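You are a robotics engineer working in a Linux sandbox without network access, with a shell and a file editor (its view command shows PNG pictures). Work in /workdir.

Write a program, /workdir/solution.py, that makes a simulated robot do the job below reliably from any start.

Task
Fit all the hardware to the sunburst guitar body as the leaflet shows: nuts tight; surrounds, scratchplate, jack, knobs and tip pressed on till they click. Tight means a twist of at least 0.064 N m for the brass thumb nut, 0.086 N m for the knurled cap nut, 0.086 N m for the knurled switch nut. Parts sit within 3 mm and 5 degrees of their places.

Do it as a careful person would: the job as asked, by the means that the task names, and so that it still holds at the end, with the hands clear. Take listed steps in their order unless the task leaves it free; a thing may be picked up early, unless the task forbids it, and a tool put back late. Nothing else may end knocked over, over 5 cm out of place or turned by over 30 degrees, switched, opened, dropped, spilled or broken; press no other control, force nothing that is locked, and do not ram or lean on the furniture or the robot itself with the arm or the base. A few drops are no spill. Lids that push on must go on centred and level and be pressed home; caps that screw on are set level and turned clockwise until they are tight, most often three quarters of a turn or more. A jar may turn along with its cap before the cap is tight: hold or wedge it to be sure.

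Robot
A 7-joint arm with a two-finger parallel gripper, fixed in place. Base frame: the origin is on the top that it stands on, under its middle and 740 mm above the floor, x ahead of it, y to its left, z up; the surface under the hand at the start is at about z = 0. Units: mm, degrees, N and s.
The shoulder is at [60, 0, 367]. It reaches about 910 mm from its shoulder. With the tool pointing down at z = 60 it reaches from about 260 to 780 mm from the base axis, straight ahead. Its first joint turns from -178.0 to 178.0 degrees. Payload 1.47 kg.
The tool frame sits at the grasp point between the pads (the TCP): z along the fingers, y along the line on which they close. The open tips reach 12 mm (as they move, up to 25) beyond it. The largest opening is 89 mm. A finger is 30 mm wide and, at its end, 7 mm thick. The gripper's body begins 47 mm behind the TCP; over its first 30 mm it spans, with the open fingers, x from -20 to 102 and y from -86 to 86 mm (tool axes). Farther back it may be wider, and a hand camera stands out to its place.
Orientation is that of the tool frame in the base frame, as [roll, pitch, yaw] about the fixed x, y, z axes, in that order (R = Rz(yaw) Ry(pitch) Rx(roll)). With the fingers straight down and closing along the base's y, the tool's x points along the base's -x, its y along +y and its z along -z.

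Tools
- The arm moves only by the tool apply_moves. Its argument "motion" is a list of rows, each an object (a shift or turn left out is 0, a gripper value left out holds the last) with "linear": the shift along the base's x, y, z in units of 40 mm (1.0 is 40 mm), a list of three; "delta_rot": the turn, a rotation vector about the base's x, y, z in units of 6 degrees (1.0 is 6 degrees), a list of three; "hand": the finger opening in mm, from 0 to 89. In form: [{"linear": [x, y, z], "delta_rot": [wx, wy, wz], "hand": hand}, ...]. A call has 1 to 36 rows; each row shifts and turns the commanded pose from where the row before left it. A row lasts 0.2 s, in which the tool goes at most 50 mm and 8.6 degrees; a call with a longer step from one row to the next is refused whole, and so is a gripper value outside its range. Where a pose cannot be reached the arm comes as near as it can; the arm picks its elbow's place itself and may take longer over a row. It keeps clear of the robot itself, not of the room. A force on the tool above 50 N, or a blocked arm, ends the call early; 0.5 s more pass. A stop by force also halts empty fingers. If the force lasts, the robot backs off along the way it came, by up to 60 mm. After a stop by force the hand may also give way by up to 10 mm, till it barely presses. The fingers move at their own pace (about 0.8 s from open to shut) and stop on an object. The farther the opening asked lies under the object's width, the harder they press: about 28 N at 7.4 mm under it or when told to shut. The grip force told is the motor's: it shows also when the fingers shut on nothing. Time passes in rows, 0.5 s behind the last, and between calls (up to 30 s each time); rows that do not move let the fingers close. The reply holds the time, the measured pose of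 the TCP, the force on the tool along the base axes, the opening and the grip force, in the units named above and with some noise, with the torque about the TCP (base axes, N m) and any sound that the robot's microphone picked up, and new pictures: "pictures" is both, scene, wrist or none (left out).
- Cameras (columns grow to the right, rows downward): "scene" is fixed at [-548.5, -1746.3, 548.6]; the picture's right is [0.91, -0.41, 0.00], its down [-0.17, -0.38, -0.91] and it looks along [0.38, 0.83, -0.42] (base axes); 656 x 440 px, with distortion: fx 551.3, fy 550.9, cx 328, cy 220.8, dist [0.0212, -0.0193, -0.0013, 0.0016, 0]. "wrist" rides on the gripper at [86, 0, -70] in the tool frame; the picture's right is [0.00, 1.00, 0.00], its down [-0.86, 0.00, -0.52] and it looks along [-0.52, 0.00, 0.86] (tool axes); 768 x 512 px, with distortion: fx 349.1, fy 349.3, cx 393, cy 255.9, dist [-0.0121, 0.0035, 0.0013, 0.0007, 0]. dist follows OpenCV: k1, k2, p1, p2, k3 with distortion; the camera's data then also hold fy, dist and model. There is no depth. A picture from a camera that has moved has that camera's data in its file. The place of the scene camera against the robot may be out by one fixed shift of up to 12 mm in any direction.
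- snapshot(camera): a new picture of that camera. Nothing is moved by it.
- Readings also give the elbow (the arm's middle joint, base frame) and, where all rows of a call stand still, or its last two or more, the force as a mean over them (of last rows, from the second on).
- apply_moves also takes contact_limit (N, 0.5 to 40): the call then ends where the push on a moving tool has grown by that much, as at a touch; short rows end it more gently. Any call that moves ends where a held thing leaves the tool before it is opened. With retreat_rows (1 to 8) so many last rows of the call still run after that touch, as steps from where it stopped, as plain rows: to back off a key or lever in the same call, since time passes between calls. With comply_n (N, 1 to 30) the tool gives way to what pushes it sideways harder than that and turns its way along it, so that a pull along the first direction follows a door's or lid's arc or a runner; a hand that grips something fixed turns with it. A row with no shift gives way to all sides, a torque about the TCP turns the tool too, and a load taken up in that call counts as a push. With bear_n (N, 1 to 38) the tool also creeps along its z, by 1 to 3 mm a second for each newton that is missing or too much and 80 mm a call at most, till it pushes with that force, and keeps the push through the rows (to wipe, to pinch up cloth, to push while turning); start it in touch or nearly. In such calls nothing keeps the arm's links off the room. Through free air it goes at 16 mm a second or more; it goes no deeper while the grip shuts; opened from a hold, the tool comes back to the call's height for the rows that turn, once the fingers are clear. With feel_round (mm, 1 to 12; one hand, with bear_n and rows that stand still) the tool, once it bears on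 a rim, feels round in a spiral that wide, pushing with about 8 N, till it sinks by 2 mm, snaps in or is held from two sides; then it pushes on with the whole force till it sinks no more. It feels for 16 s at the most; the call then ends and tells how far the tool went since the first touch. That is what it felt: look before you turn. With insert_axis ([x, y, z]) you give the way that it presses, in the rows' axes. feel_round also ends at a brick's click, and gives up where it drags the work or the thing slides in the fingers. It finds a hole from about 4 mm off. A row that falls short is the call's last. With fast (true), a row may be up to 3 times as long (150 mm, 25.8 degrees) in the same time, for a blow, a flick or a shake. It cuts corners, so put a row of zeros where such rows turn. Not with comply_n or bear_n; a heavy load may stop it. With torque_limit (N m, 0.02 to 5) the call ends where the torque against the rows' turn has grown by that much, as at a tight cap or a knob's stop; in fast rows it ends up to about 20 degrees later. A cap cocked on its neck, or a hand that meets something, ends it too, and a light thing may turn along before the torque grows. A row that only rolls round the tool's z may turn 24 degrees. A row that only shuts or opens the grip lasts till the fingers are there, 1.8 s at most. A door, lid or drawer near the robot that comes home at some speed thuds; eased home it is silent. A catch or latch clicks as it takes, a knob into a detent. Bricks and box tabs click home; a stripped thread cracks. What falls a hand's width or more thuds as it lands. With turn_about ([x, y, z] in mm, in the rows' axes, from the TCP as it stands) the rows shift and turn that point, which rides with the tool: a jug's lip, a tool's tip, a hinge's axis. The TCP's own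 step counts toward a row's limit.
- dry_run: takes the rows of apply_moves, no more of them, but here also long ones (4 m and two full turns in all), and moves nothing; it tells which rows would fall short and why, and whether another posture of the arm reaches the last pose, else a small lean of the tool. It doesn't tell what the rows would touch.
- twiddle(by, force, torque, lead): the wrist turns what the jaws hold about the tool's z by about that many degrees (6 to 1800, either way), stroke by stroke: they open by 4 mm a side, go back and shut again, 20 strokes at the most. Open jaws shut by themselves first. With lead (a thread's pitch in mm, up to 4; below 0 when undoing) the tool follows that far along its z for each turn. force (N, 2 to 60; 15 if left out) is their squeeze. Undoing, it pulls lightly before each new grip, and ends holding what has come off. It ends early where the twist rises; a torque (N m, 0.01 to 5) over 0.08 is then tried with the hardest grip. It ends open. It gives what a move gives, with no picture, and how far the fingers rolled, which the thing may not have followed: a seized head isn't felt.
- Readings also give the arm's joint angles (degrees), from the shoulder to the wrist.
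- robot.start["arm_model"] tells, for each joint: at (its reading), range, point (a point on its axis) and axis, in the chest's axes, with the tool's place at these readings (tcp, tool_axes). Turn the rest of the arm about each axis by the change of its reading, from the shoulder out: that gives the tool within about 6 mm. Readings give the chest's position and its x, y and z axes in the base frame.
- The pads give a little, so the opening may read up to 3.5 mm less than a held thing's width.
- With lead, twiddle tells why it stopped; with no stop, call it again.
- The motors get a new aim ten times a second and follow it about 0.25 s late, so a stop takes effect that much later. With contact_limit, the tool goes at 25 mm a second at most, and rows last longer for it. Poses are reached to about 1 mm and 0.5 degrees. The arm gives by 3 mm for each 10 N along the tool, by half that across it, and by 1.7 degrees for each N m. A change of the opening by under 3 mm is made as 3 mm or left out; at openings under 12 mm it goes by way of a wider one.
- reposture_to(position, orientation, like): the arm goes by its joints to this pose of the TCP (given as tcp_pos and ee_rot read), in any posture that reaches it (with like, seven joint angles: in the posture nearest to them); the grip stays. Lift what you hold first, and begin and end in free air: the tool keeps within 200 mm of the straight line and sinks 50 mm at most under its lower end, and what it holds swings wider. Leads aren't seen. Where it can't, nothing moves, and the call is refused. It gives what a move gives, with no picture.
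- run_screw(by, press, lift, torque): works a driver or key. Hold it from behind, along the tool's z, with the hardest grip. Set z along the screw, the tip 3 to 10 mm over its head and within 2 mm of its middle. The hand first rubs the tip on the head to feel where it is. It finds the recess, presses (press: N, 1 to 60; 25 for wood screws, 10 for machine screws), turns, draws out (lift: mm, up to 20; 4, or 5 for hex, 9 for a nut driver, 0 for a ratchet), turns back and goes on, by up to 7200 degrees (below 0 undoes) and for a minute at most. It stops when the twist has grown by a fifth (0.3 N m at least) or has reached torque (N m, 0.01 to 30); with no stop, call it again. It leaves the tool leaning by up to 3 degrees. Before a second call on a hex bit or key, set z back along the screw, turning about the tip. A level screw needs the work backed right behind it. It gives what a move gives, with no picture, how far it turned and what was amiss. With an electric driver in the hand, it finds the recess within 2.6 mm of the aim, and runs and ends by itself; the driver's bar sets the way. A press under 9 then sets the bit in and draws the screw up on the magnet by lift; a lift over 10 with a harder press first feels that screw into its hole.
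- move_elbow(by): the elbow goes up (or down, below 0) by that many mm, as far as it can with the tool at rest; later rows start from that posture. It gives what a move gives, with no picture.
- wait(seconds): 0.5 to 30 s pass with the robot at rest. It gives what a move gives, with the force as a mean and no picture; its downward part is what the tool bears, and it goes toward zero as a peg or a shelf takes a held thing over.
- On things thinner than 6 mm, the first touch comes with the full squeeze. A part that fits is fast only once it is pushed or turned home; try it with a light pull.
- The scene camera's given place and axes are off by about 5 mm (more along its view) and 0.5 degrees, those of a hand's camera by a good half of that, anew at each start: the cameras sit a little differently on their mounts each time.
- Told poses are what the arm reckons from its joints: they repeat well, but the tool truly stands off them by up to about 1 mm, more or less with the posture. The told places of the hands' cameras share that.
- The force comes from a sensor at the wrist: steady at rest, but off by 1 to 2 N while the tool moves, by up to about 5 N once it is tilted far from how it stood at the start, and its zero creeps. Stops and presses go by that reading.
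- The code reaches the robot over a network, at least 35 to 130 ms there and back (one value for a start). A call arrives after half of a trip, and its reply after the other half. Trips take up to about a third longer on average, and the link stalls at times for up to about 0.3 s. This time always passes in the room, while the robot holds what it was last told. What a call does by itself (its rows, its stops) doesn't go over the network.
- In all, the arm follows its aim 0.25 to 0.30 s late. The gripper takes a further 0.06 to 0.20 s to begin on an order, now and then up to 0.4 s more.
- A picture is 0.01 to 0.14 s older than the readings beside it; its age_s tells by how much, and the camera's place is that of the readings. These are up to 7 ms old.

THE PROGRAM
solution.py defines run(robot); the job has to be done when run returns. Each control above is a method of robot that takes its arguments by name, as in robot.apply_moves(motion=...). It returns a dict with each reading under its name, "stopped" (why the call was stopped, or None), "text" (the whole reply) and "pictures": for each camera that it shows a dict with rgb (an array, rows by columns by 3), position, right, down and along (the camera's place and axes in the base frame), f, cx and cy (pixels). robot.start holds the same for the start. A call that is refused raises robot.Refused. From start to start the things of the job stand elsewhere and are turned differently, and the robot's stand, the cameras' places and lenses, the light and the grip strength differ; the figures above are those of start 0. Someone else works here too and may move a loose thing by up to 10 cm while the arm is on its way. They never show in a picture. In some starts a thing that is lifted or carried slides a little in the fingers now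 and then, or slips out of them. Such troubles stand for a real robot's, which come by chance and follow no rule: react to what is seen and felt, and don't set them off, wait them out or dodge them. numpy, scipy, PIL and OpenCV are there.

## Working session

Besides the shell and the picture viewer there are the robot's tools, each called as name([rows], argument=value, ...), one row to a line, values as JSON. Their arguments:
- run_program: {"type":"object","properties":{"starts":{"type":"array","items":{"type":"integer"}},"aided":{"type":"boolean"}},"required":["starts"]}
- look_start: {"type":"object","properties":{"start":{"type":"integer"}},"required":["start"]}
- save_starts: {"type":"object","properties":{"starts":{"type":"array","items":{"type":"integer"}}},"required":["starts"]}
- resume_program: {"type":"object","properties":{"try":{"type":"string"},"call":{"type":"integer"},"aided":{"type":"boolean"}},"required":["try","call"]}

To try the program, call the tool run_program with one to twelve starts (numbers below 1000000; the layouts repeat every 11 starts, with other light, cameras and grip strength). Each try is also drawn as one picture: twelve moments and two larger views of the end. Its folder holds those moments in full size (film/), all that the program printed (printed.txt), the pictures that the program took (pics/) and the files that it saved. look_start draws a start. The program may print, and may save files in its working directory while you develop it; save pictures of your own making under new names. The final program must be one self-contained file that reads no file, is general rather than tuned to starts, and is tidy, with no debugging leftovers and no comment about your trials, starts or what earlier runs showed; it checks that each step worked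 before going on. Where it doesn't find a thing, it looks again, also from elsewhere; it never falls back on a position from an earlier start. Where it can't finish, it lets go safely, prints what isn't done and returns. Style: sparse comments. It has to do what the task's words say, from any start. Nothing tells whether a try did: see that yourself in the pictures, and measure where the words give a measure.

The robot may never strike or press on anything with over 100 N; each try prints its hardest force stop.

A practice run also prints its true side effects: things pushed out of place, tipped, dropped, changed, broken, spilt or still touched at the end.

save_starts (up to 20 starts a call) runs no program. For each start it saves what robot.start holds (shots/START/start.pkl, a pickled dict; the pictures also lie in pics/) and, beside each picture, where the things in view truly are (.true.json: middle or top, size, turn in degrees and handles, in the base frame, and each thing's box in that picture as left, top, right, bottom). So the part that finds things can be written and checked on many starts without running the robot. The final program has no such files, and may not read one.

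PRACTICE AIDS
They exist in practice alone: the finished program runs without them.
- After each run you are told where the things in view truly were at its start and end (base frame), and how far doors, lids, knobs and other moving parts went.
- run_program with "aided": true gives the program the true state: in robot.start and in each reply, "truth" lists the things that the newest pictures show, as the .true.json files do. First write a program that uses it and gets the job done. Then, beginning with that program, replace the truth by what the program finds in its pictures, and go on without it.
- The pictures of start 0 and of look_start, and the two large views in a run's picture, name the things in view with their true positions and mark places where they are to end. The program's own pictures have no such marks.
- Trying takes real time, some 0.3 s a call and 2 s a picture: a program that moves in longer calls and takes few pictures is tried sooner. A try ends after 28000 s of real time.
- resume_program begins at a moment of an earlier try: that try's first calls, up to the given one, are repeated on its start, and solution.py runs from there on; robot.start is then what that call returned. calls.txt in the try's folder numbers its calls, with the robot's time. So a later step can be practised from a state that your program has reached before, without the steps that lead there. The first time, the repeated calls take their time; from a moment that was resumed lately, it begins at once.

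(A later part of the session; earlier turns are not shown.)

```bash
cd /workdir; cat src/g_scout.py src/i_hand.py
```

```text
# ---------------------------------------------------------------- looking for things

class Scout(Bench):
    def __init__(self, arm):
        super().__init__(arm)
        self.white = self.seen = self.latest = None
        self.mirages, self.fumbles, self.scores = (), [], {}

    def find_guitar(self):
        arm, views, body = self.arm, [], None
        arm.rise(430 - arm.pose.p[2])
        for sides in ((10, 60), (35, -30, 100), (-80, 130)):
            for side in sides:
                if self.travel(viewpoint(SHOULDER * [1, 1, 0] + turn(Z, side) @ X * 440, 560, side, 0)):
                    views.append(arm.look())
            body = find_body(views)
            if body:
                break
        if not body:
            raise GiveUp('the guitar body is not to be seen')
        self.settle(body)
        views = [self.look_at(body([30, 0, 0]), distance, [(roll * k, slant + more) for k in (1, 0.7) for more in (0, -10, 10)])
                 for distance, roll, slant in ((290, -100, 31), (230, -50, 20), (300, 0, 40), (330, 0, 8), (230, 50, 20), (290, 100, 31))]
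        arm.mount, body, _ = calibrate([view for view in views if view], body, arm.mount)
        self.settle(body)

    def survey(self, offset=0.):
        """Pictures of the whole bench top, as far as the arm reaches."""
        spots = plane(self.frame, (-370 + offset, 560), (-340 + offset, 300), 0, 150).reshape(-1, 3)
        local = self.frame.local(spots)
        radius = np.linalg.norm((spots - SHOULDER)[:, :2], axis=1)
        spots = spots[((np.abs(local[:, 0]) > 190) | (local[:, 1] < -170)) & (radius > 110) & (radius < 800)]
        spots = [spot for spot in spots if abs(azimuth(spot)) < 145]
        wishes = [(roll, slant) for slant in (15, 25, 5, 35, -8, 45, -20) for roll in (0, 30, -30, 60, -60)]
        spots = sorted(spots, key=azimuth, reverse=azimuth(self.arm.pose.p) > azimuth(self.frame.p))
        views = [self.look_at(spot, 270, wishes) for spot in spots]
        return [view for view in views if view]

    def missing(self):
        present = [thing.kind.upright for thing in self.loose + self.fitted]
        return [kind for kind in KINDS.values() for _ in range(kind.count - present.count(kind))]

    def strays(self, relief, views, wanted, known, floor):
        """Tries the round kinds that have fallen on whatever in the pictures nothing known accounts for."""
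        kinds = [kind for kind in dict.fromkeys(wanted) if kind in self.fallen and not kind.period]
        cloud, found = np.vstack([self.fixed] + [thing.pose(thing.shape.points) for thing in known]), []
        for kind, spot in itertools.product(kinds, relief.blots(cloud, 6) if kinds else ()):
            on_tray = self.tray and self.tray.shape.covers(self.tray.pose.local(spot + Z * 5))
            part = Part(kind, flat(*spot[:2], 10 if on_tray else floor))
            near = nearest_views(views, part.centre)
            if len(near) > 1:
                found.append(polish(part, near, True))
                appraise(found[-1], near, self.white, kinds)
        return [part for part in found if part.merit > 0.15 and not self.sunk(part) and all(overlap(part, other) < 0.2 for other in known)]

    def search(self, views, wanted, point=None, half=0.):
        """Scans the pictures for parts on the bench and on the guitar: all over, or round a point."""
        u, v, _ = (0, 0, 0) if point is None else self.frame.local(point)
        window = (vec(-470, 580), vec(-400, 340)) if point is None else (u + vec(-half, half), v + vec(-half, half))
        known = self.things() + [*self.mirages] + [Part(None, self.body @ pose, shape) for shape, pose in self.mounted()]
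        on_guitar = point is not None and within(self.body.local([point]), BODY * (1 + half / 100))[0]
        found, chosen = [], []
        for floor, depth, supports in [(0, 0, 9)] + [(TOP, 17.5, 17)] * bool(on_guitar):
            relief = Relief(views, self.frame.shifted(Z * (floor - depth)), *window, 40 if self.fallen else 30, supports)
            relief.bar(self.body(level(BODY, 0)), outside=floor > 0)
            for outline in (LEAFLET, CARTONS):
                relief.bar(self.frame(level(outline, 0)))
            if point is None or half > 50:
                found += self.strays(relief, views, wanted, known, floor)
            found += scan(relief, views, self.white, wanted, self.fallen, known, floor and floor + 25, self.sunk)
        for part in sorted(found, key=lambda part: -part.merit):
            kind = part.kind.upright
            if sum(other.kind.upright is kind for other in chosen) < wanted.count(kind) and all(overlap(part, other) < 0.2 for other in chosen):
                chosen.append(part)
        return chosen

    def add_missing(self):
        """Adds the missing parts that the latest pictures show."""
        views, point, half = self.latest
        self.loose += self.search(views, self.missing(), point, half)

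    def take_stock(self, offset=0.):
        self.arm.hand(89)
        views = self.survey(offset)
        if self.white is None:
            self.white = np.median(np.vstack([view.rgb[::8, ::8].reshape(-1, 3) for view in views]), 0) + 5
        middle = (self.frame @ TRAY_PLACE).p
        views += self.look_round(middle, 220, (-70, 70), 25)
        pose, score = fit(TRAY, self.frame @ TRAY_PLACE, nearest_views(views, middle, 8), (10, 6, 4, 3, 2), np.eye(6)[[0, 1, 2, 5]])
        self.tray = Part(None, flat(*pose.p[:2], 0, pose.yaw), TRAY) if score > 0.2 else None
        self.loose, self.latest = [], (views, None, 0)
        self.add_missing()

    def ground(self, part):
        """Sets the part down on the face that it is seen to rest on."""
        faces = [0, 3, TOP, TOP - 16] + [10, 17] * bool(self.tray)
        faces += [other.foot + other.shape.high[2] for other in self.loose
                  if other.kind.period and norm(other.centre - part.centre) < other.shape.radius]
        if not within(self.frame.local([part.centre]), MAT)[0]:
            faces.remove(3)
        step = min((face - part.foot for face in faces), key=lambda step: abs(step + 0.5))
        part.pose = part.pose.shifted(Z * (step if abs(step + 0.5) < 2.6 or part.foot < 0 else -0.5))

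    def inspect(self, before, least=0.26):
        """Looks at a part closely and puts the result in its stead; gives None if it isn't there."""
        self.arm.hand(89)
        views = self.look_round(before.centre, 165, (-60, 0, 60))
        self.loose.remove(before)
        kind, fallen = before.kind.upright, before.kind.upright in self.fallen
        found = self.search(views, [kind], before.centre, 24) + [before] * fallen
        if not (found and views):
            return None
        part = max((recognise(guess, views) if fallen and kind.toppled else polish(guess, views, fallen)
                    for guess in found if guess is found[0] or overlap(guess, found[0]) < 0.7), key=lambda guess: guess.score)
        if 50 < part.pose.tilt < 130 or part.kind.righting:
            side = (part.pose.yaw if kind.period else heading(part.pose.axis)) - azimuth(part.centre)
            views += self.look_round(part.centre, 165, (side, side + 180), 50)
            part = polish(part, views, fallen)
        if fallen and kind.marks:
            part = tell_faces(part, views)
        if part.shape is BATTERY_BLOCK:
            orient(part, views, self.white)
        if kind.two_faced and part.pose.axis @ (before.pose.axis if before.merit == SURE else Z) < 0:
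            part.pose = part.pose @ Pose(2 * kind.shape.centre, turn(Y, 180))
        if (part.score - off_colour(part, views, self.white, self.fallen) < least or self.sunk(part)
                or any(overlap(part, other) > 0.3 for other in self.loose)):
            return None
        for other in self.loose:
            near = nearest_views(views, other.centre)
            if len(near) > 1 and norm(other.centre - part.centre) < 45 + other.shape.radius:
                better = polish(Part(other.kind, other.pose), near)
                other.pose = better.pose if better.score > 0.3 else other.pose
        self.ground(part)
        part.merit, self.seen = SURE, part
        self.scores.setdefault(kind, part.score)
        self.loose.append(part)
        return part

    def look_about(self, point, half):
        self.arm.hand(89)
        self.latest = self.look_round(point, 130 + half, (-90, -30, 30, 90), 25), point, half
        self.add_missing()

    def locate(self, kind):
        """A part of that kind, freshly seen from close by. What doesn't bear a close look is passed over.

        One that has fallen has to fit the pictures nearly as well as before, for as long as there is hope of that.
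        """
        misses, sweeps, self.mirages = [], 0, ()
        for attempt in itertools.count():
            likely = max((part for part in self.loose if part.kind.upright is kind), key=lambda part: part.merit, default=None)
            if likely:
                fumbles = sum(norm(likely.centre - spot) < 12 for spot, _ in self.fumbles)
                least = min(0.7 * self.scores.get(kind, 0), 0.36) + 0.05 * min(fumbles, 2)
                part = self.inspect(likely, max(least * (kind in self.fallen and sweeps < 3), 0.26))
                if part:
                    self.mirages = ()
                    return part
                mere_guess = kind in self.fallen and likely.merit != SURE
                if mere_guess or any(norm(likely.centre - miss) < 10 for miss in misses):
                    self.mirages += (likely,)
                misses.append(likely.centre)
                if attempt % 3 < 2:
                    self.add_missing() if mere_guess else self.look_about(likely.centre, 130)
                    continue
            sweeps += 1
            self.mirages *= sweeps != 3
            self.fallen += [kind] * (sweeps > 1)
            if sweeps > 6:
                raise GiveUp(f'the {kind.name} is not to be seen')
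            if sweeps in (2, 5):
                self.look_about(self.body.p, 200)
            else:
                self.take_stock(25. * (sweeps % 5))

    def landmarks(self, near, reach):
        """What can be seen on the guitar round that point of its frame."""
        return Group([(shape, pose) for shape, pose in self.mounted() if norm((pose.p - near)[:2]) < reach])

    def sight(self, view, near, others=()):
        """Corrects the guitar's pose by what a close picture shows round that point of its frame."""
        marks = self.landmarks(near, 110)
        others = list(others) + [(shape, self.body @ pose) for shape, pose in marks.members if len(shape.bulk)]
        body, score = fit(marks, self.body, [view], (7, 5, 3, 2, 2), PLANAR, others, (1, 1, 1, 1, 1, 30))
        self.sighted = score
        if score < 0.15:
            raise Setback('the guitar body is not where it was')
        self.body = body

    def spot_guitar(self):
        """Finds the guitar's pose anew: near where it was or, failing that, from farther off."""
        self.arm.hand(89)
        marks = self.landmarks(np.zeros(3), 250)
        for distance in (260, 450, 260, 520, 300):
            views = self.look_round(self.body([-20, 0, 0]), distance, (-50, 50), 25)
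            guesses = [self.body] + (body_guesses(views) if distance > 400 and views else [])
            starts = [guess.nudged(vec(*guess.R @ (du, dv, 0), 0, 0, spin))
                      for guess in guesses for du, dv, spin in itertools.product((0, -8, 8), (0, -8, 8), (0, -4, 4))]
            body, score = max((fit(marks, start, views, (8, 5, 3, 2), PLANAR) for start in starts), key=lambda found: found[1])
            if score > 0.25 or distance > 400:
                self.body = body
                if distance < 400:
                    return
        raise GiveUp('the guitar body is not to be seen')


# ---------------------------------------------------------------- taking, carrying and laying down

class Handler(Planner):
    nudges = 0

    def go(self, way):
        arm = self.arm
        if not self.travel(way.top, way.joints) or (np.abs(arm.joints - way.joints).max() > 15 and self.leeway(arm.joints, way.poses) < -12):
            self.dead_ends.append(way.joints)
            self.check_grip()
            raise Setback('the way is barred')
        self.check_grip()

    def descend(self, way, goal, force=4., beyond=0.):
        """Follows the way to a goal near its own, or till it meets something; tells how far above the goal it ends."""
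        arm = self.arm
        poses = [Pose(pose.p + goal.p - way.goal.p, goal.R) for pose in way.poses[1:-1]]
        if arm.pose.p[2] > goal.p[2] + 12:
            poses.append(goal.shifted(Z * 9))
        if not poses or arm.move(*poses, stride=5, contact_limit=force + 2):
            arm.touch(goal.shifted(-Z * beyond), force)
        return arm.pose.p[2] - goal.p[2]

    def leave(self, way):
        """Goes back along the way, from wherever on it the tool is. What doesn't come along is let go."""
        arm, here = self.arm, self.arm.pose
        offset = (here.p - way.goal.p) * [1, 1, 0] * (norm((here.p - way.goal.p)[:2]) < 12)
        poses = [Pose(pose.p + offset, here.R) for pose in way.poses[-2::-1] if pose.p[2] > here.p[2] - 1]
        if not poses or arm.move(*poses, stride=5, contact_limit=8):
            return self.check_grip()
        self.check_grip()
        held = self.held
        if held:
            self.lose()
            arm.hand(way.opening)
        arm.lift(way.top.p[2], 25)
        if held:
            raise Setback(f'the {held.kind.name} is stuck')

    def take(self, part, grip, way):
        arm, width = self.arm, grip.kind.band.width
        arm.hand(grip.opening)
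        self.go(way)
        view, others = arm.look(), [(other.shape, other.pose) for other in self.things(part)]
        if len(view.outline(part.shape, part.pose, others)[0]) > 25:
            pose, score = fit(part.shape, part.pose, [view], (7, 5, 3, 2), PLANAR, others, (1.,) * 6)
            if score < 0.5 * part.score or norm(pose.p - part.pose.p) > 4:
                raise Setback(f'the {part.kind.name} is no longer there')
            part.pose = pose
        goal = grip.on(part)
        self.fumbles.append((part.centre, goal))
        if self.descend(way, goal, beyond=1.5 * (part.kind.tips[0] < 0 and part.pose.tilt < 1)) > max(grip.bite - 2, 2):
            self.leave(way)
            raise Setback(f'the fingers met something above the {part.kind.name}')
        miss = goal.local(arm.pose.p) * [1, 0, 1]
        arm.hand(width - 8)
        if not width - 5 < arm.width < width + 3.5:
            arm.hand(grip.opening)
            self.leave(way)
            raise Setback(f'the fingers missed the {part.kind.name}')
        self.fumbles.pop()
        self.loose.remove(part)
        self.held = Part(grip.kind, grip.tool.inv().shifted(-miss))
        self.leave(way)

    def lay(self, lean):
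        """Lays the held part on a free place. One that is set on its edge there falls over as the fingers draw back."""
        arm, held = self.arm, self.held
        part = Part(held.kind.proper, arm.pose @ held.pose)
        way = self.way_to_spot(part, held, lean)
        if not way:
            raise GiveUp(f'there is no room for the {held.kind.name}')
        self.go(way)
        self.descend(way, way.goal, 3, beyond=3)
        self.check_grip()
        part.pose, part.merit, self.held = arm.pose @ held.pose, SURE, None
        self.loose.append(part)
        arm.hand(way.opening)
        if held.kind.righting == SIDEWAYS:
            arm.touch(arm.pose.shifted(unit(part.pose.R @ X * [1, 1, 0]) * 24 + Z * 3), 8)
        elif lean > LEANS[1]:
            arm.touch(arm.pose.shifted(-50 * arm.pose.axis), 8, 5)
        arm.lift(way.top.p[2])

    def nudge(self, part):
        """Pushes a part along toward the open with the shut fingertips."""
        arm, skin, cloud, boxes = self.arm, part.skin, self.cloud(part.centre, 330, part), finger_boxes(0)
        standing, height = cKDTree(cloud[cloud[:, 2] > part.foot + 2, :2]), np.ptp(skin[:, 2])

        def room(ahead):
            return sum(np.minimum(standing.query(skin[::5, :2] + ahead[:2] * far)[0], 12).mean() for far in (8, 16, 24, 32))

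        aheads = sorted((turn(Z, side) @ X for side in range(0, 360, 15)), key=room, reverse=True)
        for ahead, share, aside, roll in itertools.product(aheads[self.nudges % 3:], (0.25, 0.7), (0, 5, -5), range(-90, 90, 45)):
            point = vec(*part.centre[:2], part.foot + max(share * height, 2.5) + reach(0)) + np.cross(Z, ahead) * aside
            R = pointing(azimuth(point) + (heading(ahead) + roll - azimuth(point) + 90) % 180 - 90)
            behind = (Pose(point - ahead * back, R) for back in itertools.count(8, 2))
            start = next(pose for pose in behind if box_gap(pose.local(skin + Z * 2), boxes) > 2.5)
            way = (all(finger_room(start.shifted(ahead * far), boxes, cloud)[0] > 1 for far in range(0, 37, 6))
                   and self.hand_gap(start.shifted(ahead * 36), 0, cloud, -20) > 4 and self.way_down(start, 0, cloud))
            if way:
                self.nudges, self.lost = self.nudges + 1, part.centre
                self.loose.remove(part)
                self.fallen.append(part.kind.upright)
                arm.hand(0)
                self.go(way)
                if self.descend(way, start, 2, beyond=4 * (height < 5)) < 3:
                    arm.touch(arm.pose.shifted(ahead * 36), 7)
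                return arm.lift(way.top.p[2])

    def shift(self, *parts):
        """Lays the first of these parts that can be gripped on a free place, as upright as can be."""
        for makeshift, part in itertools.product((False, True), parts):
            if self.plan_shift(part, makeshift):
                part = part if part is self.seen else self.inspect(part)
                plan = part and self.plan_shift(part, makeshift)
                if not plan:
                    raise Setback('a part has moved')
                self.fallen += [part.kind.upright] * makeshift
                self.take(part, *plan)
                return self.lay(plan[0].lean)
        self.nudge(parts[0])
        raise Setback(f'the fingers have no room at the {parts[0].kind.name}')

    def fetch(self, seat):
        """Takes a part for the seat in a plain grip, and gives the way to the seat. What hinders is laid aside first."""
        misfits, self.sought = 0, seat.kind
        for count in range(8):
            part = self.locate(seat.kind)
            riders, grip = self.riders(part), None
            for grip, way in itertools.islice(() if riders or part.kind.righting else self.picks(part, True), 12):
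                onward = self.way_to_seat(seat, grip.tool)
                if onward:
                    self.take(part, grip, way)
                    return onward
            misfits += bool(grip)
            self.shifts = count + 2 * misfits
            if misfits == 3:
                raise OutOfReach(f'the place of the {seat.kind.name} is out of reach')
            self.shift(*riders or [part] + self.neighbours(part))
        raise Setback(f'the {seat.kind.name} does not lie right')

    def see_held(self, view):
        """Finds how the part sits in the fingers; tells whether that is still about as it was taken."""
        held, tool = self.held, self.arm.pose
        free = np.kron(np.eye(2), tool.R.T)[[0, 1, 2, 4, 5] if held.kind.period else [0, 1, 2]]
        slides = [(0 * Z, 1)] + [(Z * z, 1.3) for z in (3, 6, 9)] + [(X * x, 1.1) for x in (-6, 6) if held.kind.period]
        found = [(*fit(held.shape, tool @ held.pose.shifted(slide), [view], (6, 4, 3, 2, 2), free, stiffness=(2, 2, 12, 15, 15, 15)), doubt)
                 for slide, doubt in slides]
        pose, score, _ = max(found, key=lambda fitted: fitted[1] / fitted[2])
        held.pose, held.score = tool.inv() @ pose, score
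        return score > 0.15
```

```bash
cd /workdir; cat src/h_grips.py; sed -n 60,171p src/c_models.py
```

```text
# ---------------------------------------------------------------- choosing grips

LEANS = (-34, 70)
STEADY_RADIUS = 280  # nearer to the shoulder the folded arm can't turn a nut smoothly


class Grip:
    """The tool's pose in a part's frame. A skew grip turns the part by that much as it closes.

    Where the part is to be laid down anew, lean tells how to hold the tool then.
    """

    def __init__(self, kind, tool, opening, bite, cost, lean=0, skew=0):
        self.kind, self.tool, self.opening, self.bite, self.cost, self.lean, self.skew = kind, tool, opening, bite, cost, lean, skew

    def on(self, part):
        tool = part.pose @ self.tool
        pivot = Pose(tool([0, 0, reach(self.opening)]))
        return pivot @ Pose(R=turn(Z, self.skew)) @ pivot.inv() @ tool


class Way:
    """Poses that lead from free air to a goal, the joint angles for the first, and the opening that there is room for."""

    def __init__(self, poses, joints, opening):
        self.poses, self.joints, self.opening, self.top, self.goal = poses, joints, opening, poses[0], poses[-1]


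def finger_room(tool, boxes, cloud):
    """The fingers' gap to anything, and their gap to what stands beside them."""
    points = tool.local(cloud)
    points = points[(np.abs(points - [0, 0, 5]) < [30, boxes[:, 1, 1].max() + 12, 40]).all(1)]
    return min(box_gap(points, boxes), tool(box_corners(boxes))[:, 2].min()), box_gap(points - 5 * tool.R[2], boxes)


def layings(part, side, pitch, lean):
    """Leans of the tool for laying down a part that is gripped at this turn of the tool, with their costs; upright is best."""
    aims, most = [(pitch, min(part.kind.topple / 2, 20), 0)], LEANS[1]
    if part.kind.righting == BY_THE_ENDS:
        aims = [(pitch + (90 if side else -90), 12, 0)]
    elif part.kind.righting == END_OVER_END:
        aims, most = [(pitch + 108, 4, 0)], 75
    elif part.pose.tilt > 135 and part.kind.two_faced:
        aims, most = [(wrap(pitch + way), 4, 0) for way in (72, -72)], 75
    elif part.pose.tilt > 115:
        aims += [(wrap(pitch + quarter), 12, 12) for quarter in (90, -90)]
    options = [(np.clip(aim + off * slack, LEANS[0], most), aim, slack, cost) for aim, slack, cost in aims for off in (0, 0.6, -0.6)]
    return [(laid, cost + 5 * abs(aim - laid) / slack + abs(laid) / 30) for laid, aim, slack, cost in options
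            if abs(aim - laid) <= slack] + [(lean, 25)]


def holds(part, side, pitch, lean, plain):
    """Places of the pads on the part at this turn of the tool, the firmest first: (cost, tool, bite, lean for laying)."""
    kind, band, found = part.kind, part.kind.band, []
    middle, tip, R = band.line.mean(0), reach(band.width), pointing(side, pitch)
    depths = middle[2] - np.arange(kind.tips[0], kind.tips[1] + 0.1, 0.75) if plain else np.arange(-5.25, 11, 1.25)
    corners = box_corners(finger_boxes(band.width))
    lays = [(0, 0)] if plain else layings(part, side, pitch, lean)
    offsets, drop = (0, -4, 4, -8, 8, -12, 12), 2 if kind.topple < 40 else 7
    if kind.two_faced and part.pose.tilt > 135:
        offsets, drop = offsets + (-13, -14), 11
    ups = vec(*[pointing(0, laid)[2] for laid, _ in lays])
    for offset, depth in itertools.product(kind.pinch[1:] if plain else offsets, depths):
        tool = Pose(middle + R @ (-offset, 0, depth - tip), R)
        line = tool.local(band.line)
        bites = (tip - line[:, 2])[(np.abs(line[:, 0]) < 13.5) & (line[:, 2] < tip - 0.2)]
        length = len(bites) * norm(band.line[1] - band.line[0])
        if length > 1 and bites.max() > min(2.5, 0.55 * norm(band.line[-1] - band.line[0])):
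            falls = np.zeros(1) if plain else (tool.local(part.shape.points) @ ups.T).min(0) - (corners @ ups.T).min(0)
            costs = [(cost + 0.6 * max(fall + 1, 0), laid) for (laid, cost), fall in zip(lays, falls) if fall < drop]
            if costs:
                cost, laid = min(costs)
                found.append((cost - 0.7 * min(length, 7) - min(bites.max(), 5) + 0.15 * abs(offset), tool, bites.max(), laid))
    return sorted(found, key=lambda hold: hold[0])


def grips(part, cloud, plain):
    """Yields grips with room for the fingers, the best first. Plain grips are those for fitting it."""
    band, queue, order = part.kind.band, [], itertools.count()
    cloud = cloud[np.linalg.norm(cloud - part.centre, axis=1) < part.shape.radius + 70]
    cloud = np.vstack([cloud, part.skin[part.shape.skin[:, 2] < band.base]])
    slides = {band.slide * share * side for share in (0, 0.5, 1) + (1.4, 1.8) * (not plain) for side in (1, -1)}
    skews = (0, 12, -12, 24, -24, 36, -36) if band.slide > 5 and not (plain or part.kind.righting) else (0,)
    pitches = part.kind.pinch[:1] if plain else range(-180, 180, 5 if 50 < part.pose.tilt < 130 else 10)
    for side, pitch in itertools.product(band.sides, pitches):
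        R = part.pose.R @ pointing(side, pitch)
        yaw, lean = facing(R)
        if LEANS[0] - 1 < lean < LEANS[1] + 1 and abs(R[2, 1]) < (0.6 if part.kind.period else 0.26):
            options = holds(part, side, pitch, lean, plain)
            for slide, skew in itertools.product(slides, skews) if options else ():
                base = abs(wrap(yaw - azimuth(part.centre))) / 70 + abs(lean) / 30 + 12 * abs(R[2, 1]) + 0.08 * abs(slide) + 0.4 * abs(skew)
                heapq.heappush(queue, (base + options[0][0], next(order), base, options, turn(Z, side) @ X * slide, skew))
    while queue:
        _, _, base, options, *place = heapq.heappop(queue)
        if isinstance(options, Grip):
            yield options
            continue
        (shift, skew), best = place, None
        span = band.width / math.cos(math.radians(skew)) + 30 * math.tan(math.radians(abs(skew)))
        for cost, tool, bite, laid in options:
            if best and base + cost > best.cost:
                break
            for margin, extra in ((4.5, 0), (2.5, 3)):
                grip = Grip(part.kind, tool.shifted(shift), span + 2 * margin, bite, base + cost + extra, laid, skew)
                if grip.opening < 89:
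                    gap, beside = finger_room(grip.on(part), finger_boxes(grip.opening, band.width), cloud)
                    grip.cost += 1.5 * max(4 - beside, 0)
                    if gap > 0.55 and beside > 1.2 and (not best or grip.cost < best.cost):
                        best = grip
        if best:
            heapq.heappush(queue, (best.cost, next(order), 0, best))


def pinches(part, cloud):
    """Yields makeshift grips from straight above, across any piece of the part that leaves room for the fingers."""
    skin, options = part.skin, []
    top = skin[:, 2].max()
    cloud = cloud[np.linalg.norm(cloud - part.centre, axis=1) < part.shape.radius + 70]
    for yaw, bite in itertools.product(range(0, 360, 10), (2.3, 4, 6, 8.5)):
        R = pointing(yaw)
        along, across, _ = (skin @ R).T
        for middle in np.arange(along.min() - 10, along.max() + 10, 2.5):
            between = np.abs(along - middle) < 15
            x, y = vec(along, across)[:, between & (skin[:, 2] > top - bite)]
            if len(y) > 5 and max(np.ptp(across[between]) - 1.5, 8) < np.ptp(y) < 81:
                width, askew = np.ptp(y), abs(x[y < y.min() + 1].mean() - x[y > y.max() - 1].mean())
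                tool = Pose(R @ (middle, y.min() + width / 2, 0) + Z * (top - bite + reach(width)), R)
                cost = askew + 0.1 * abs(middle - along.mean()) - bite + abs(wrap(yaw - azimuth(part.centre))) / 70
                options += [(cost, tool, width, bite)] * bool(askew < 0.3 * width)
    for cost, tool, width, bite in sorted(options, key=lambda option: option[0]):
        gap, beside = finger_room(tool, finger_boxes(width + 5, width), cloud)
        if gap > 0.55 and beside > 1.2:
            yield Grip(part.kind.pinched(width), part.pose.inv() @ tool, width + 5, bite, cost)


class Planner(Scout):
    shifts, sought = 0, None

    def way_down(self, tool, opening, cloud, margin=4., detours=False):
        """The way to the tool's pose: straight down or, with detours, in from one side; None if there is none."""
        boxes, bulk = hand_boxes(opening), self.bulk()
        high = cloud[cloud[:, 2] > tool.p[2] + 8]

        def free(pose):
            return (min(box_gap(pose.local(cloud), boxes), pose(box_corners(boxes))[:, 2].min()) > margin
                    and self.hand_gap(pose, opening, high, -20) > margin)

        if not free(tool) or self.stance(tool) is None:
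            return None
        asides = [turn(Z, azimuth(tool.p) + side) @ X * far for far in (25, 55) for side in (0, 45, -45, 90, -90, 135, -135, 180)]
        for aside in [0 * X] + asides * detours:
            rises = (rise for rise in range(55, 200, 15) if self.hand_gap(tool.shifted(aside + Z * rise), opening, bulk) > 24)
            poses = [tool.shifted(aside + Z * next(rises, 90)), tool]
            if aside.any():
                poses[1:1] = tool.shifted(aside + Z * 28), tool.shifted(Z * 28)
            if self.easel_gap(poses[0], opening) > 22 and all(
                    free(a.shifted((b.p - a.p) * share)) for a, b in zip(poses, poses[1:]) for share in (0, 0.25, 0.5, 0.75)):
                joints = self.stance(*poses)
                if joints is not None:
                    return Way(poses, joints, opening)
        return None

    def way_to_seat(self, seat, tool, body=None):
        """The way that brings a part to its seat, in the best of its turns. The tool's pose is given in the part's frame."""
        body, kind = body or self.body, seat.kind
        place, opening = body @ seat.place, kind.band.width + (4 if kind.name == 'battery' else 9)
        if seat.thread and norm((place.p - SHOULDER)[:2]) < STEADY_RADIUS:
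            return None
        cloud, options = self.cloud(place.p, 330, body=body), []
        boxes = finger_boxes(opening, kind.band.width)
        for spin in range(0, 360, kind.period or 15):
            goal = Pose(place.p + Z * seat.drop, place.R @ turn(Z, spin)) @ tool
            sweep = [Pose(goal.p, turn(Z, a) @ goal.R) for a in np.unique(np.linspace(-1.1, 1.1, 5) * seat.sweep)]
            beside = min(finger_room(pose, boxes, cloud)[1] for pose in sweep)
            if beside > 1.2:
                options.append((abs(wrap(facing(goal.R)[0] - azimuth(place.p))) / 50 + max(5 - beside, 0), goal, sweep))
        with self.holding(Part(kind, tool.inv())):
            for _, goal, sweep in sorted(options, key=lambda option: option[0]):
                way = self.way_down(goal, opening, cloud)
                if way and all(self.hand_gap(pose, opening, self.fixed, -20) > 5 and self.stance(pose) is not None for pose in sweep):
                    return way
        return None

    def way_to_press(self, point, opening, body=None):
        """The way that sets the fingertips on that point of the guitar; open fingers stand across the guitar."""
        body = body or self.body
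        cloud = self.cloud(point, 330, body=body)
        yaws = body.yaw + np.arange(0, 360, 180 if opening else 30)
        for yaw in sorted(yaws, key=lambda yaw: abs(wrap(yaw - azimuth(point)))):
            way = self.way_down(Pose(point + Z * reach(opening), pointing(yaw)), opening, cloud)
            if way:
                return way
        return None

    def picks(self, part, plain, makeshift=False):
        """Yields grips on the part, the best first, each with the way to it. One that has failed isn't tried again."""
        cloud = self.cloud(part.centre, 330, part)
        options = pinches(part, cloud) if makeshift else grips(part, cloud, plain or part.kind.righting == SIDEWAYS)
        for grip in options if part.pose.tilt < 1 or not plain else ():
            tool = grip.on(part)
            if all(norm(tool.p - failed.p) > 8 or norm(tool.R - failed.R) > 0.6 for _, failed in self.fumbles):
                way = self.way_down(tool, grip.opening, cloud, detours=True)
                if way:
                    yield grip, way

    def clear_spots(self, part):
        """Yields free places on the bench that the arm reaches with ease: near ones first, unless shifting hasn't helped so far."""
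        spots, given = plane(self.frame, (-390, 560), (-350, 240), 0, 20).reshape(-1, 3), []
        radius = np.linalg.norm((spots - SHOULDER)[:, :2], axis=1)
        areas = [LEADS] + [LANE] * (part.kind.upright is not self.sought)
        cloud = np.vstack([self.cloud(SHOULDER, 900, part)] + [self.frame(level(inside(area, 8), 0)) for area in areas])
        room = cKDTree(cloud[:, :2]).query(spots[:, :2])[0] - part.shape.radius * (1.7 if part.kind.righting == END_OVER_END else 1)
        cost = (np.abs(np.linalg.norm(spots - part.centre, axis=1) - 100 * max(self.shifts - 1, 0)) + 12 * np.maximum(55 - room, 0)
                + 3 * np.maximum(220 - cKDTree(self.easel[:, :2]).query(spots[:, :2])[0], 0) + 4 * np.maximum(radius - 580, 0)
                + 4 * np.maximum(-310 - self.frame.local(spots)[:, 1], 0))
        for n in np.argsort(cost):
            if (room[n] > max(45 - part.shape.radius, 6) and 270 < radius[n] < 690 and abs(azimuth(spots[n])) < 112
                    and all(norm(spots[n] - other) > 38 for other in given)):
                given.append(spots[n])
                yield spots[n]

    def way_to_spot(self, part, held, lean):
        """The way for laying the part down on a free place. Held is the same part as it sits in the tool's frame."""
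        width, sideways = held.kind.band.width, held.kind.righting == SIDEWAYS
        opening = width + 6 if sideways else min(width + 18, 89)
        with self.holding(held):
            for spot in itertools.islice(self.clear_spots(part), 24):
                cloud = self.cloud(spot, 330, part)
                for roll in (90, -90, 45, -45, 0, 135, -135):
                    R = pointing(azimuth(spot) + roll, lean)
                    tool = Pose(R=turn(R @ held.pose.R @ Y, 53 * sideways) @ R)
                    laid = Part(held.kind, tool @ held.pose)
                    lowest = min(laid.foot, tool(box_corners(finger_boxes(width)))[:, 2].min())
                    tool = tool.shifted(spot - laid.centre * [1, 1, 0] - Z * lowest)
                    way = finger_room(tool, finger_boxes(opening), cloud)[1] > 3 and self.way_down(tool, opening, cloud, 6 * (not sideways))
                    if way:
                        return way
        return None

    def riders(self, part):
        """The loose parts that lie on this one."""
        return [other for other in self.loose if other is not part and other.centre[2] > part.centre[2]
                and sum(part.shape.holds(part.pose.local(other.skin - Z * depth)).sum() for depth in (2, 4, 6, 9, 12)) > 8]

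    def neighbours(self, part):
        tree = cKDTree(part.skin[:, :2])
        gaps = [(tree.query(other.skin[:, :2])[0].min(), other) for other in self.loose if other is not part]
        return [other for gap, other in sorted(gaps, key=lambda pair: pair[0]) if gap < 25]

    def plan_shift(self, part, makeshift=False):
        """A grip, and the way to it, with which the part can be laid down elsewhere."""
        failed = []
        for grip, way in itertools.islice(self.picks(part, False, makeshift), 60):
            if len(failed) < 8 and sum(abs(lean - grip.lean) < 12 for lean in failed) < 3:
                if self.way_to_spot(part, Part(grip.kind, grip.tool.inv()), grip.lean):
                    return grip, way
                failed.append(grip.lean)
        return None
TRAY = Shape([(0, 10, box(153, 204.5)), (10, 24, circle(9.5, 0, 78))]
             + [solid for xy, collar, pin in PEGS if pin for solid in ((10, 17, circle(collar, *xy)), (17, 21, circle(pin, *xy)))],
             [(10, 24, circle(7, 0, 78))])


class Band:
    """Where the pads can hold a part: an upright line from z0 to z1, amid faces that lie across the heading.

    What there is of the part below the height base is in the fingers' way.
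    """

    def __init__(self, width, z0, z1, across=None, at=(0, 0), slide=0, base=-9):
        self.width, self.line = width, level(np.tile(at, (20, 1)), 0) + Z * np.linspace(z0, z1, 20)[:, None]
        self.sides = range(0, 360, 15) if across is None else (across - 90, across + 90)
        self.slide, self.base = slide, base


class Kind:
    """A sort of part. It looks the same after a turn by period (0: round), and may lie at these tilts.

    In a plain grip the fingertips reach down to a height between the two given as tips; pinch is the tool's lean
    and the part's offset on the pads. The tints bound the shares of the colour cues. A long part may fall over by these rolls.
    """

    def __init__(self, name, shape, count, band, tips, tints, period=0, tilts=(0,), rolls=(), pinch=(0, 0)):
        self.name, self.shape, self.count, self.band, self.tips, self.pinch = name, shape, count, band, tips, pinch
        self.tints, self.period, self.tilts, self.upright, self.proper, self.righting = tints, period, tilts, self, self, None
        foot = shape.points[shape.points[:, 2] < 0.6]
        self.topple = math.degrees(math.atan2(np.abs(foot[:, :2]).max(0).min(), shape.bulk[:, 2].mean()))
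        self.toppled, self.long_axis = [self.rolled(roll) for roll in rolls], (shape.high - shape.low)[:2].argmax()
        self.two_faced = shape in (THUMB_NUT, SWITCH_NUT, WASHER)
        self.mirrors = shape in (TAILPIECE, BRIDGE, CAP_NUT, NICKEL_PICKUP, JACK_CUP, SWITCH_NUT)
        self.marks = Shape([], lines=shape.lines, spacing=1) if 180 in rolls and period == 180 else None

    def slants(self, fallen):
        """After a fall a round part may lean on something at any tilt."""
        return self.tilts if self.period or not fallen else (0, 25, 60, 90) + (125, 155, 180) * (not self.two_faced)

    def rolled(self, roll):
        """The kind as it lies after so much of a roll about its length, which a turn about y undoes."""
        shape = Rolled(LYING_BRIDGE if self.shape is BRIDGE else self.shape, turn(Y, -roll) @ turn(Z, self.band.sides[0] + 90))
        (_, length, height), tips = shape.high - shape.low, self.tips
        if length < 80:
            band, righting = Band(length, 1, height - 1, 90), BY_THE_ENDS
        elif self.shape is SCRATCHPLATE:
            band, righting = Band(4, 5, 12, 0, shape.pose([*PLATE_PEGS[0], 0])[:2], base=3), END_OVER_END
            band.sides = [math.copysign(90, band.line[0, 1])]
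        elif roll > 120:
            band, righting = Band(self.band.width, 1, height - 1, 0, slide=6), END_OVER_END
        else:
            tips = max(9.4, height - 6) + vec(0, 0.8)
            top = shape.points[shape.points[:, 2] > tips[0], 0]
            band, righting = Band(np.ptp(top), tips[0], height, 0, (top.max() - np.ptp(top) / 2, 0), length / 5), SIDEWAYS
        kind = Kind(self.name, shape, 0, band, tips, self.tints, 360)
        kind.upright, kind.righting = self, righting
        return kind

    def pinched(self, width):
        """The kind as it is held in a makeshift grip of that width."""
        kind = copy.copy(self)
        kind.band, kind.righting = Band(width, 0, 1), None
        return kind


BY_THE_ENDS, END_OVER_END, SIDEWAYS = 1, 2, 3
PALE = dict(warm=(0, 0.2), dark=(0, 0.3), blue=(0, 0.2))
BLACK = dict(warm=(0, 0.15), dark=(0.35, 1))
GOLD = dict(warm=(0.35, 1), red=(0, 0.3))
KINDS = {kind.name: kind for kind in (
    Kind('thumb nut', THUMB_NUT, 2, Band(19.5, 0.3, 5.5), (0, 3), GOLD, tilts=(0, 22)),
    Kind('tailpiece', TAILPIECE, 1, Band(18, 1, 12, 0, slide=24), (2, 8), PALE, 180, rolls=(90,)),
    Kind('bridge', BRIDGE, 1, Band(13, 1, 10, 0, slide=24), (1.5, 6), dict(dark=(0, 0.4), blue=(0, 0.2)), 180, rolls=(90, 139, 180)),
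    Kind('cap nut', CAP_NUT, 2, Band(17.8, 0.5, 9.5), (2, 6), PALE, tilts=(0, 22, 90, 180)),
    Kind('black pickup', BLACK_PICKUP, 1, Band(38, 2, 25, 0, slide=12), (17.5, 20), BLACK, 180, rolls=(90, 180)),
    Kind('nickel pickup', NICKEL_PICKUP, 1, Band(38, 2, 24, 0, slide=12), (17.5, 20), PALE, 180, rolls=(90, 180)),
    Kind('surround', SURROUND, 2, Band(46, 0.5, 7.5, 0, slide=20), (1.5, 4), PALE, 180, rolls=(180,)),
    Kind('jack', JACK_CUP, 1, Band(25.4, 13.6, 16.6), (10.5, 12.5), PALE, tilts=(0, 22, 60)),
    Kind('battery', BATTERY_BLOCK, 1, Band(26, 1, 16, 90, slide=8), (11, 13), dict(blue=(0.2, 1)), 360, rolls=(90,)),
    Kind('scratchplate', SCRATCHPLATE, 1, Band(40.4, 10, 12.5, 90, (-35, 4.8), 3), (7, 9), PALE, 360, rolls=(180,)),
    Kind('washer', WASHER, 1, Band(31.6, 0.2, 2.8), (-1.1, 1.2), BLACK, tilts=(0, 22), pinch=(12, -12.5)),
    Kind('switch nut', SWITCH_NUT, 1, Band(19.3, 0.3, 7.4), (1.5, 4.5), PALE, tilts=(0, 22)),
    Kind('gold knob', KNOB, 2, Band(24.6, 0.5, 14), (4, 9), GOLD, tilts=(0, 22, 90, 180)),
    Kind('black knob', KNOB, 2, Band(24.6, 0.5, 14), (4, 9), BLACK, tilts=(0, 22, 90, 180)),
    Kind('tip', TIP, 1, Band(11.6, 0.5, 14), (5, 9), dict(warm=(0.4, 1), red=(0.4, 1)), tilts=(0, 90, 180)))}


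class Seat:
    """A part's place on the guitar. It meets its seat at the height entry, and is carried down to the height drop.

    It is then screwed on by a thread (pitch, torque), or pressed home at one of some spots with the fingers so far open.
    """

    def __init__(self, name, xy, z, entry, drop=0., thread=None, spots=(), opening=0, clicks=True):
        self.kind, self.place, self.entry, self.drop = KINDS[name], flat(*xy, z), entry, drop
        self.thread, self.opening, self.clicks = thread, opening, clicks and bool(spots)
        self.spots = [self.place([*spot, self.kind.shape.high[2]]) for spot in spots]
        self.sweep = 75 if thread else 30 if spots and not self.kind.period else 0


MIDDLE = [(0, 0)]
SEATS = ([Seat('thumb nut', xy, 3, 21, 4, thread=(0.7, 0.1)) for xy in POSTS]
         + [Seat('tailpiece', (-90, 0), 3, 21), Seat('bridge', (-44, 0), 9, 15)]
         + [Seat('cap nut', xy, 16, 8, 6, thread=(1, 0.125)) for xy in STUDS]
         + [Seat('black pickup', PICKUPS[0], -16, 16), Seat('nickel pickup', PICKUPS[1], -16, 16)]
         + [Seat('surround', xy, 0, 10, spots=MIDDLE, opening=75) for xy in PICKUPS]
         + [Seat('jack', JACK, -13.3, 13.3, 4, spots=MIDDLE),
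            Seat('battery', BATTERY, -16, 16, 6.5, spots=((0, 0), (8, 0), (-8, 0)), clicks=False),
            Seat('scratchplate', PLATE_CENTRE, -6.5, 6.5, 1, spots=((13, 5), (-22, 9), (38, 5))),
            Seat('washer', SWITCH, 0, 11, 3), Seat('switch nut', SWITCH, 2.4, 8.6, 5, thread=(1, 0.125))]
         + [Seat('gold knob', xy, 3.3, 12, spots=MIDDLE) for xy in VOLUMES]
         + [Seat('black knob', xy, 3.3, 12, spots=MIDDLE) for xy in TONES]
         + [Seat('tip', SWITCH, 14, 10, spots=MIDDLE)])
```

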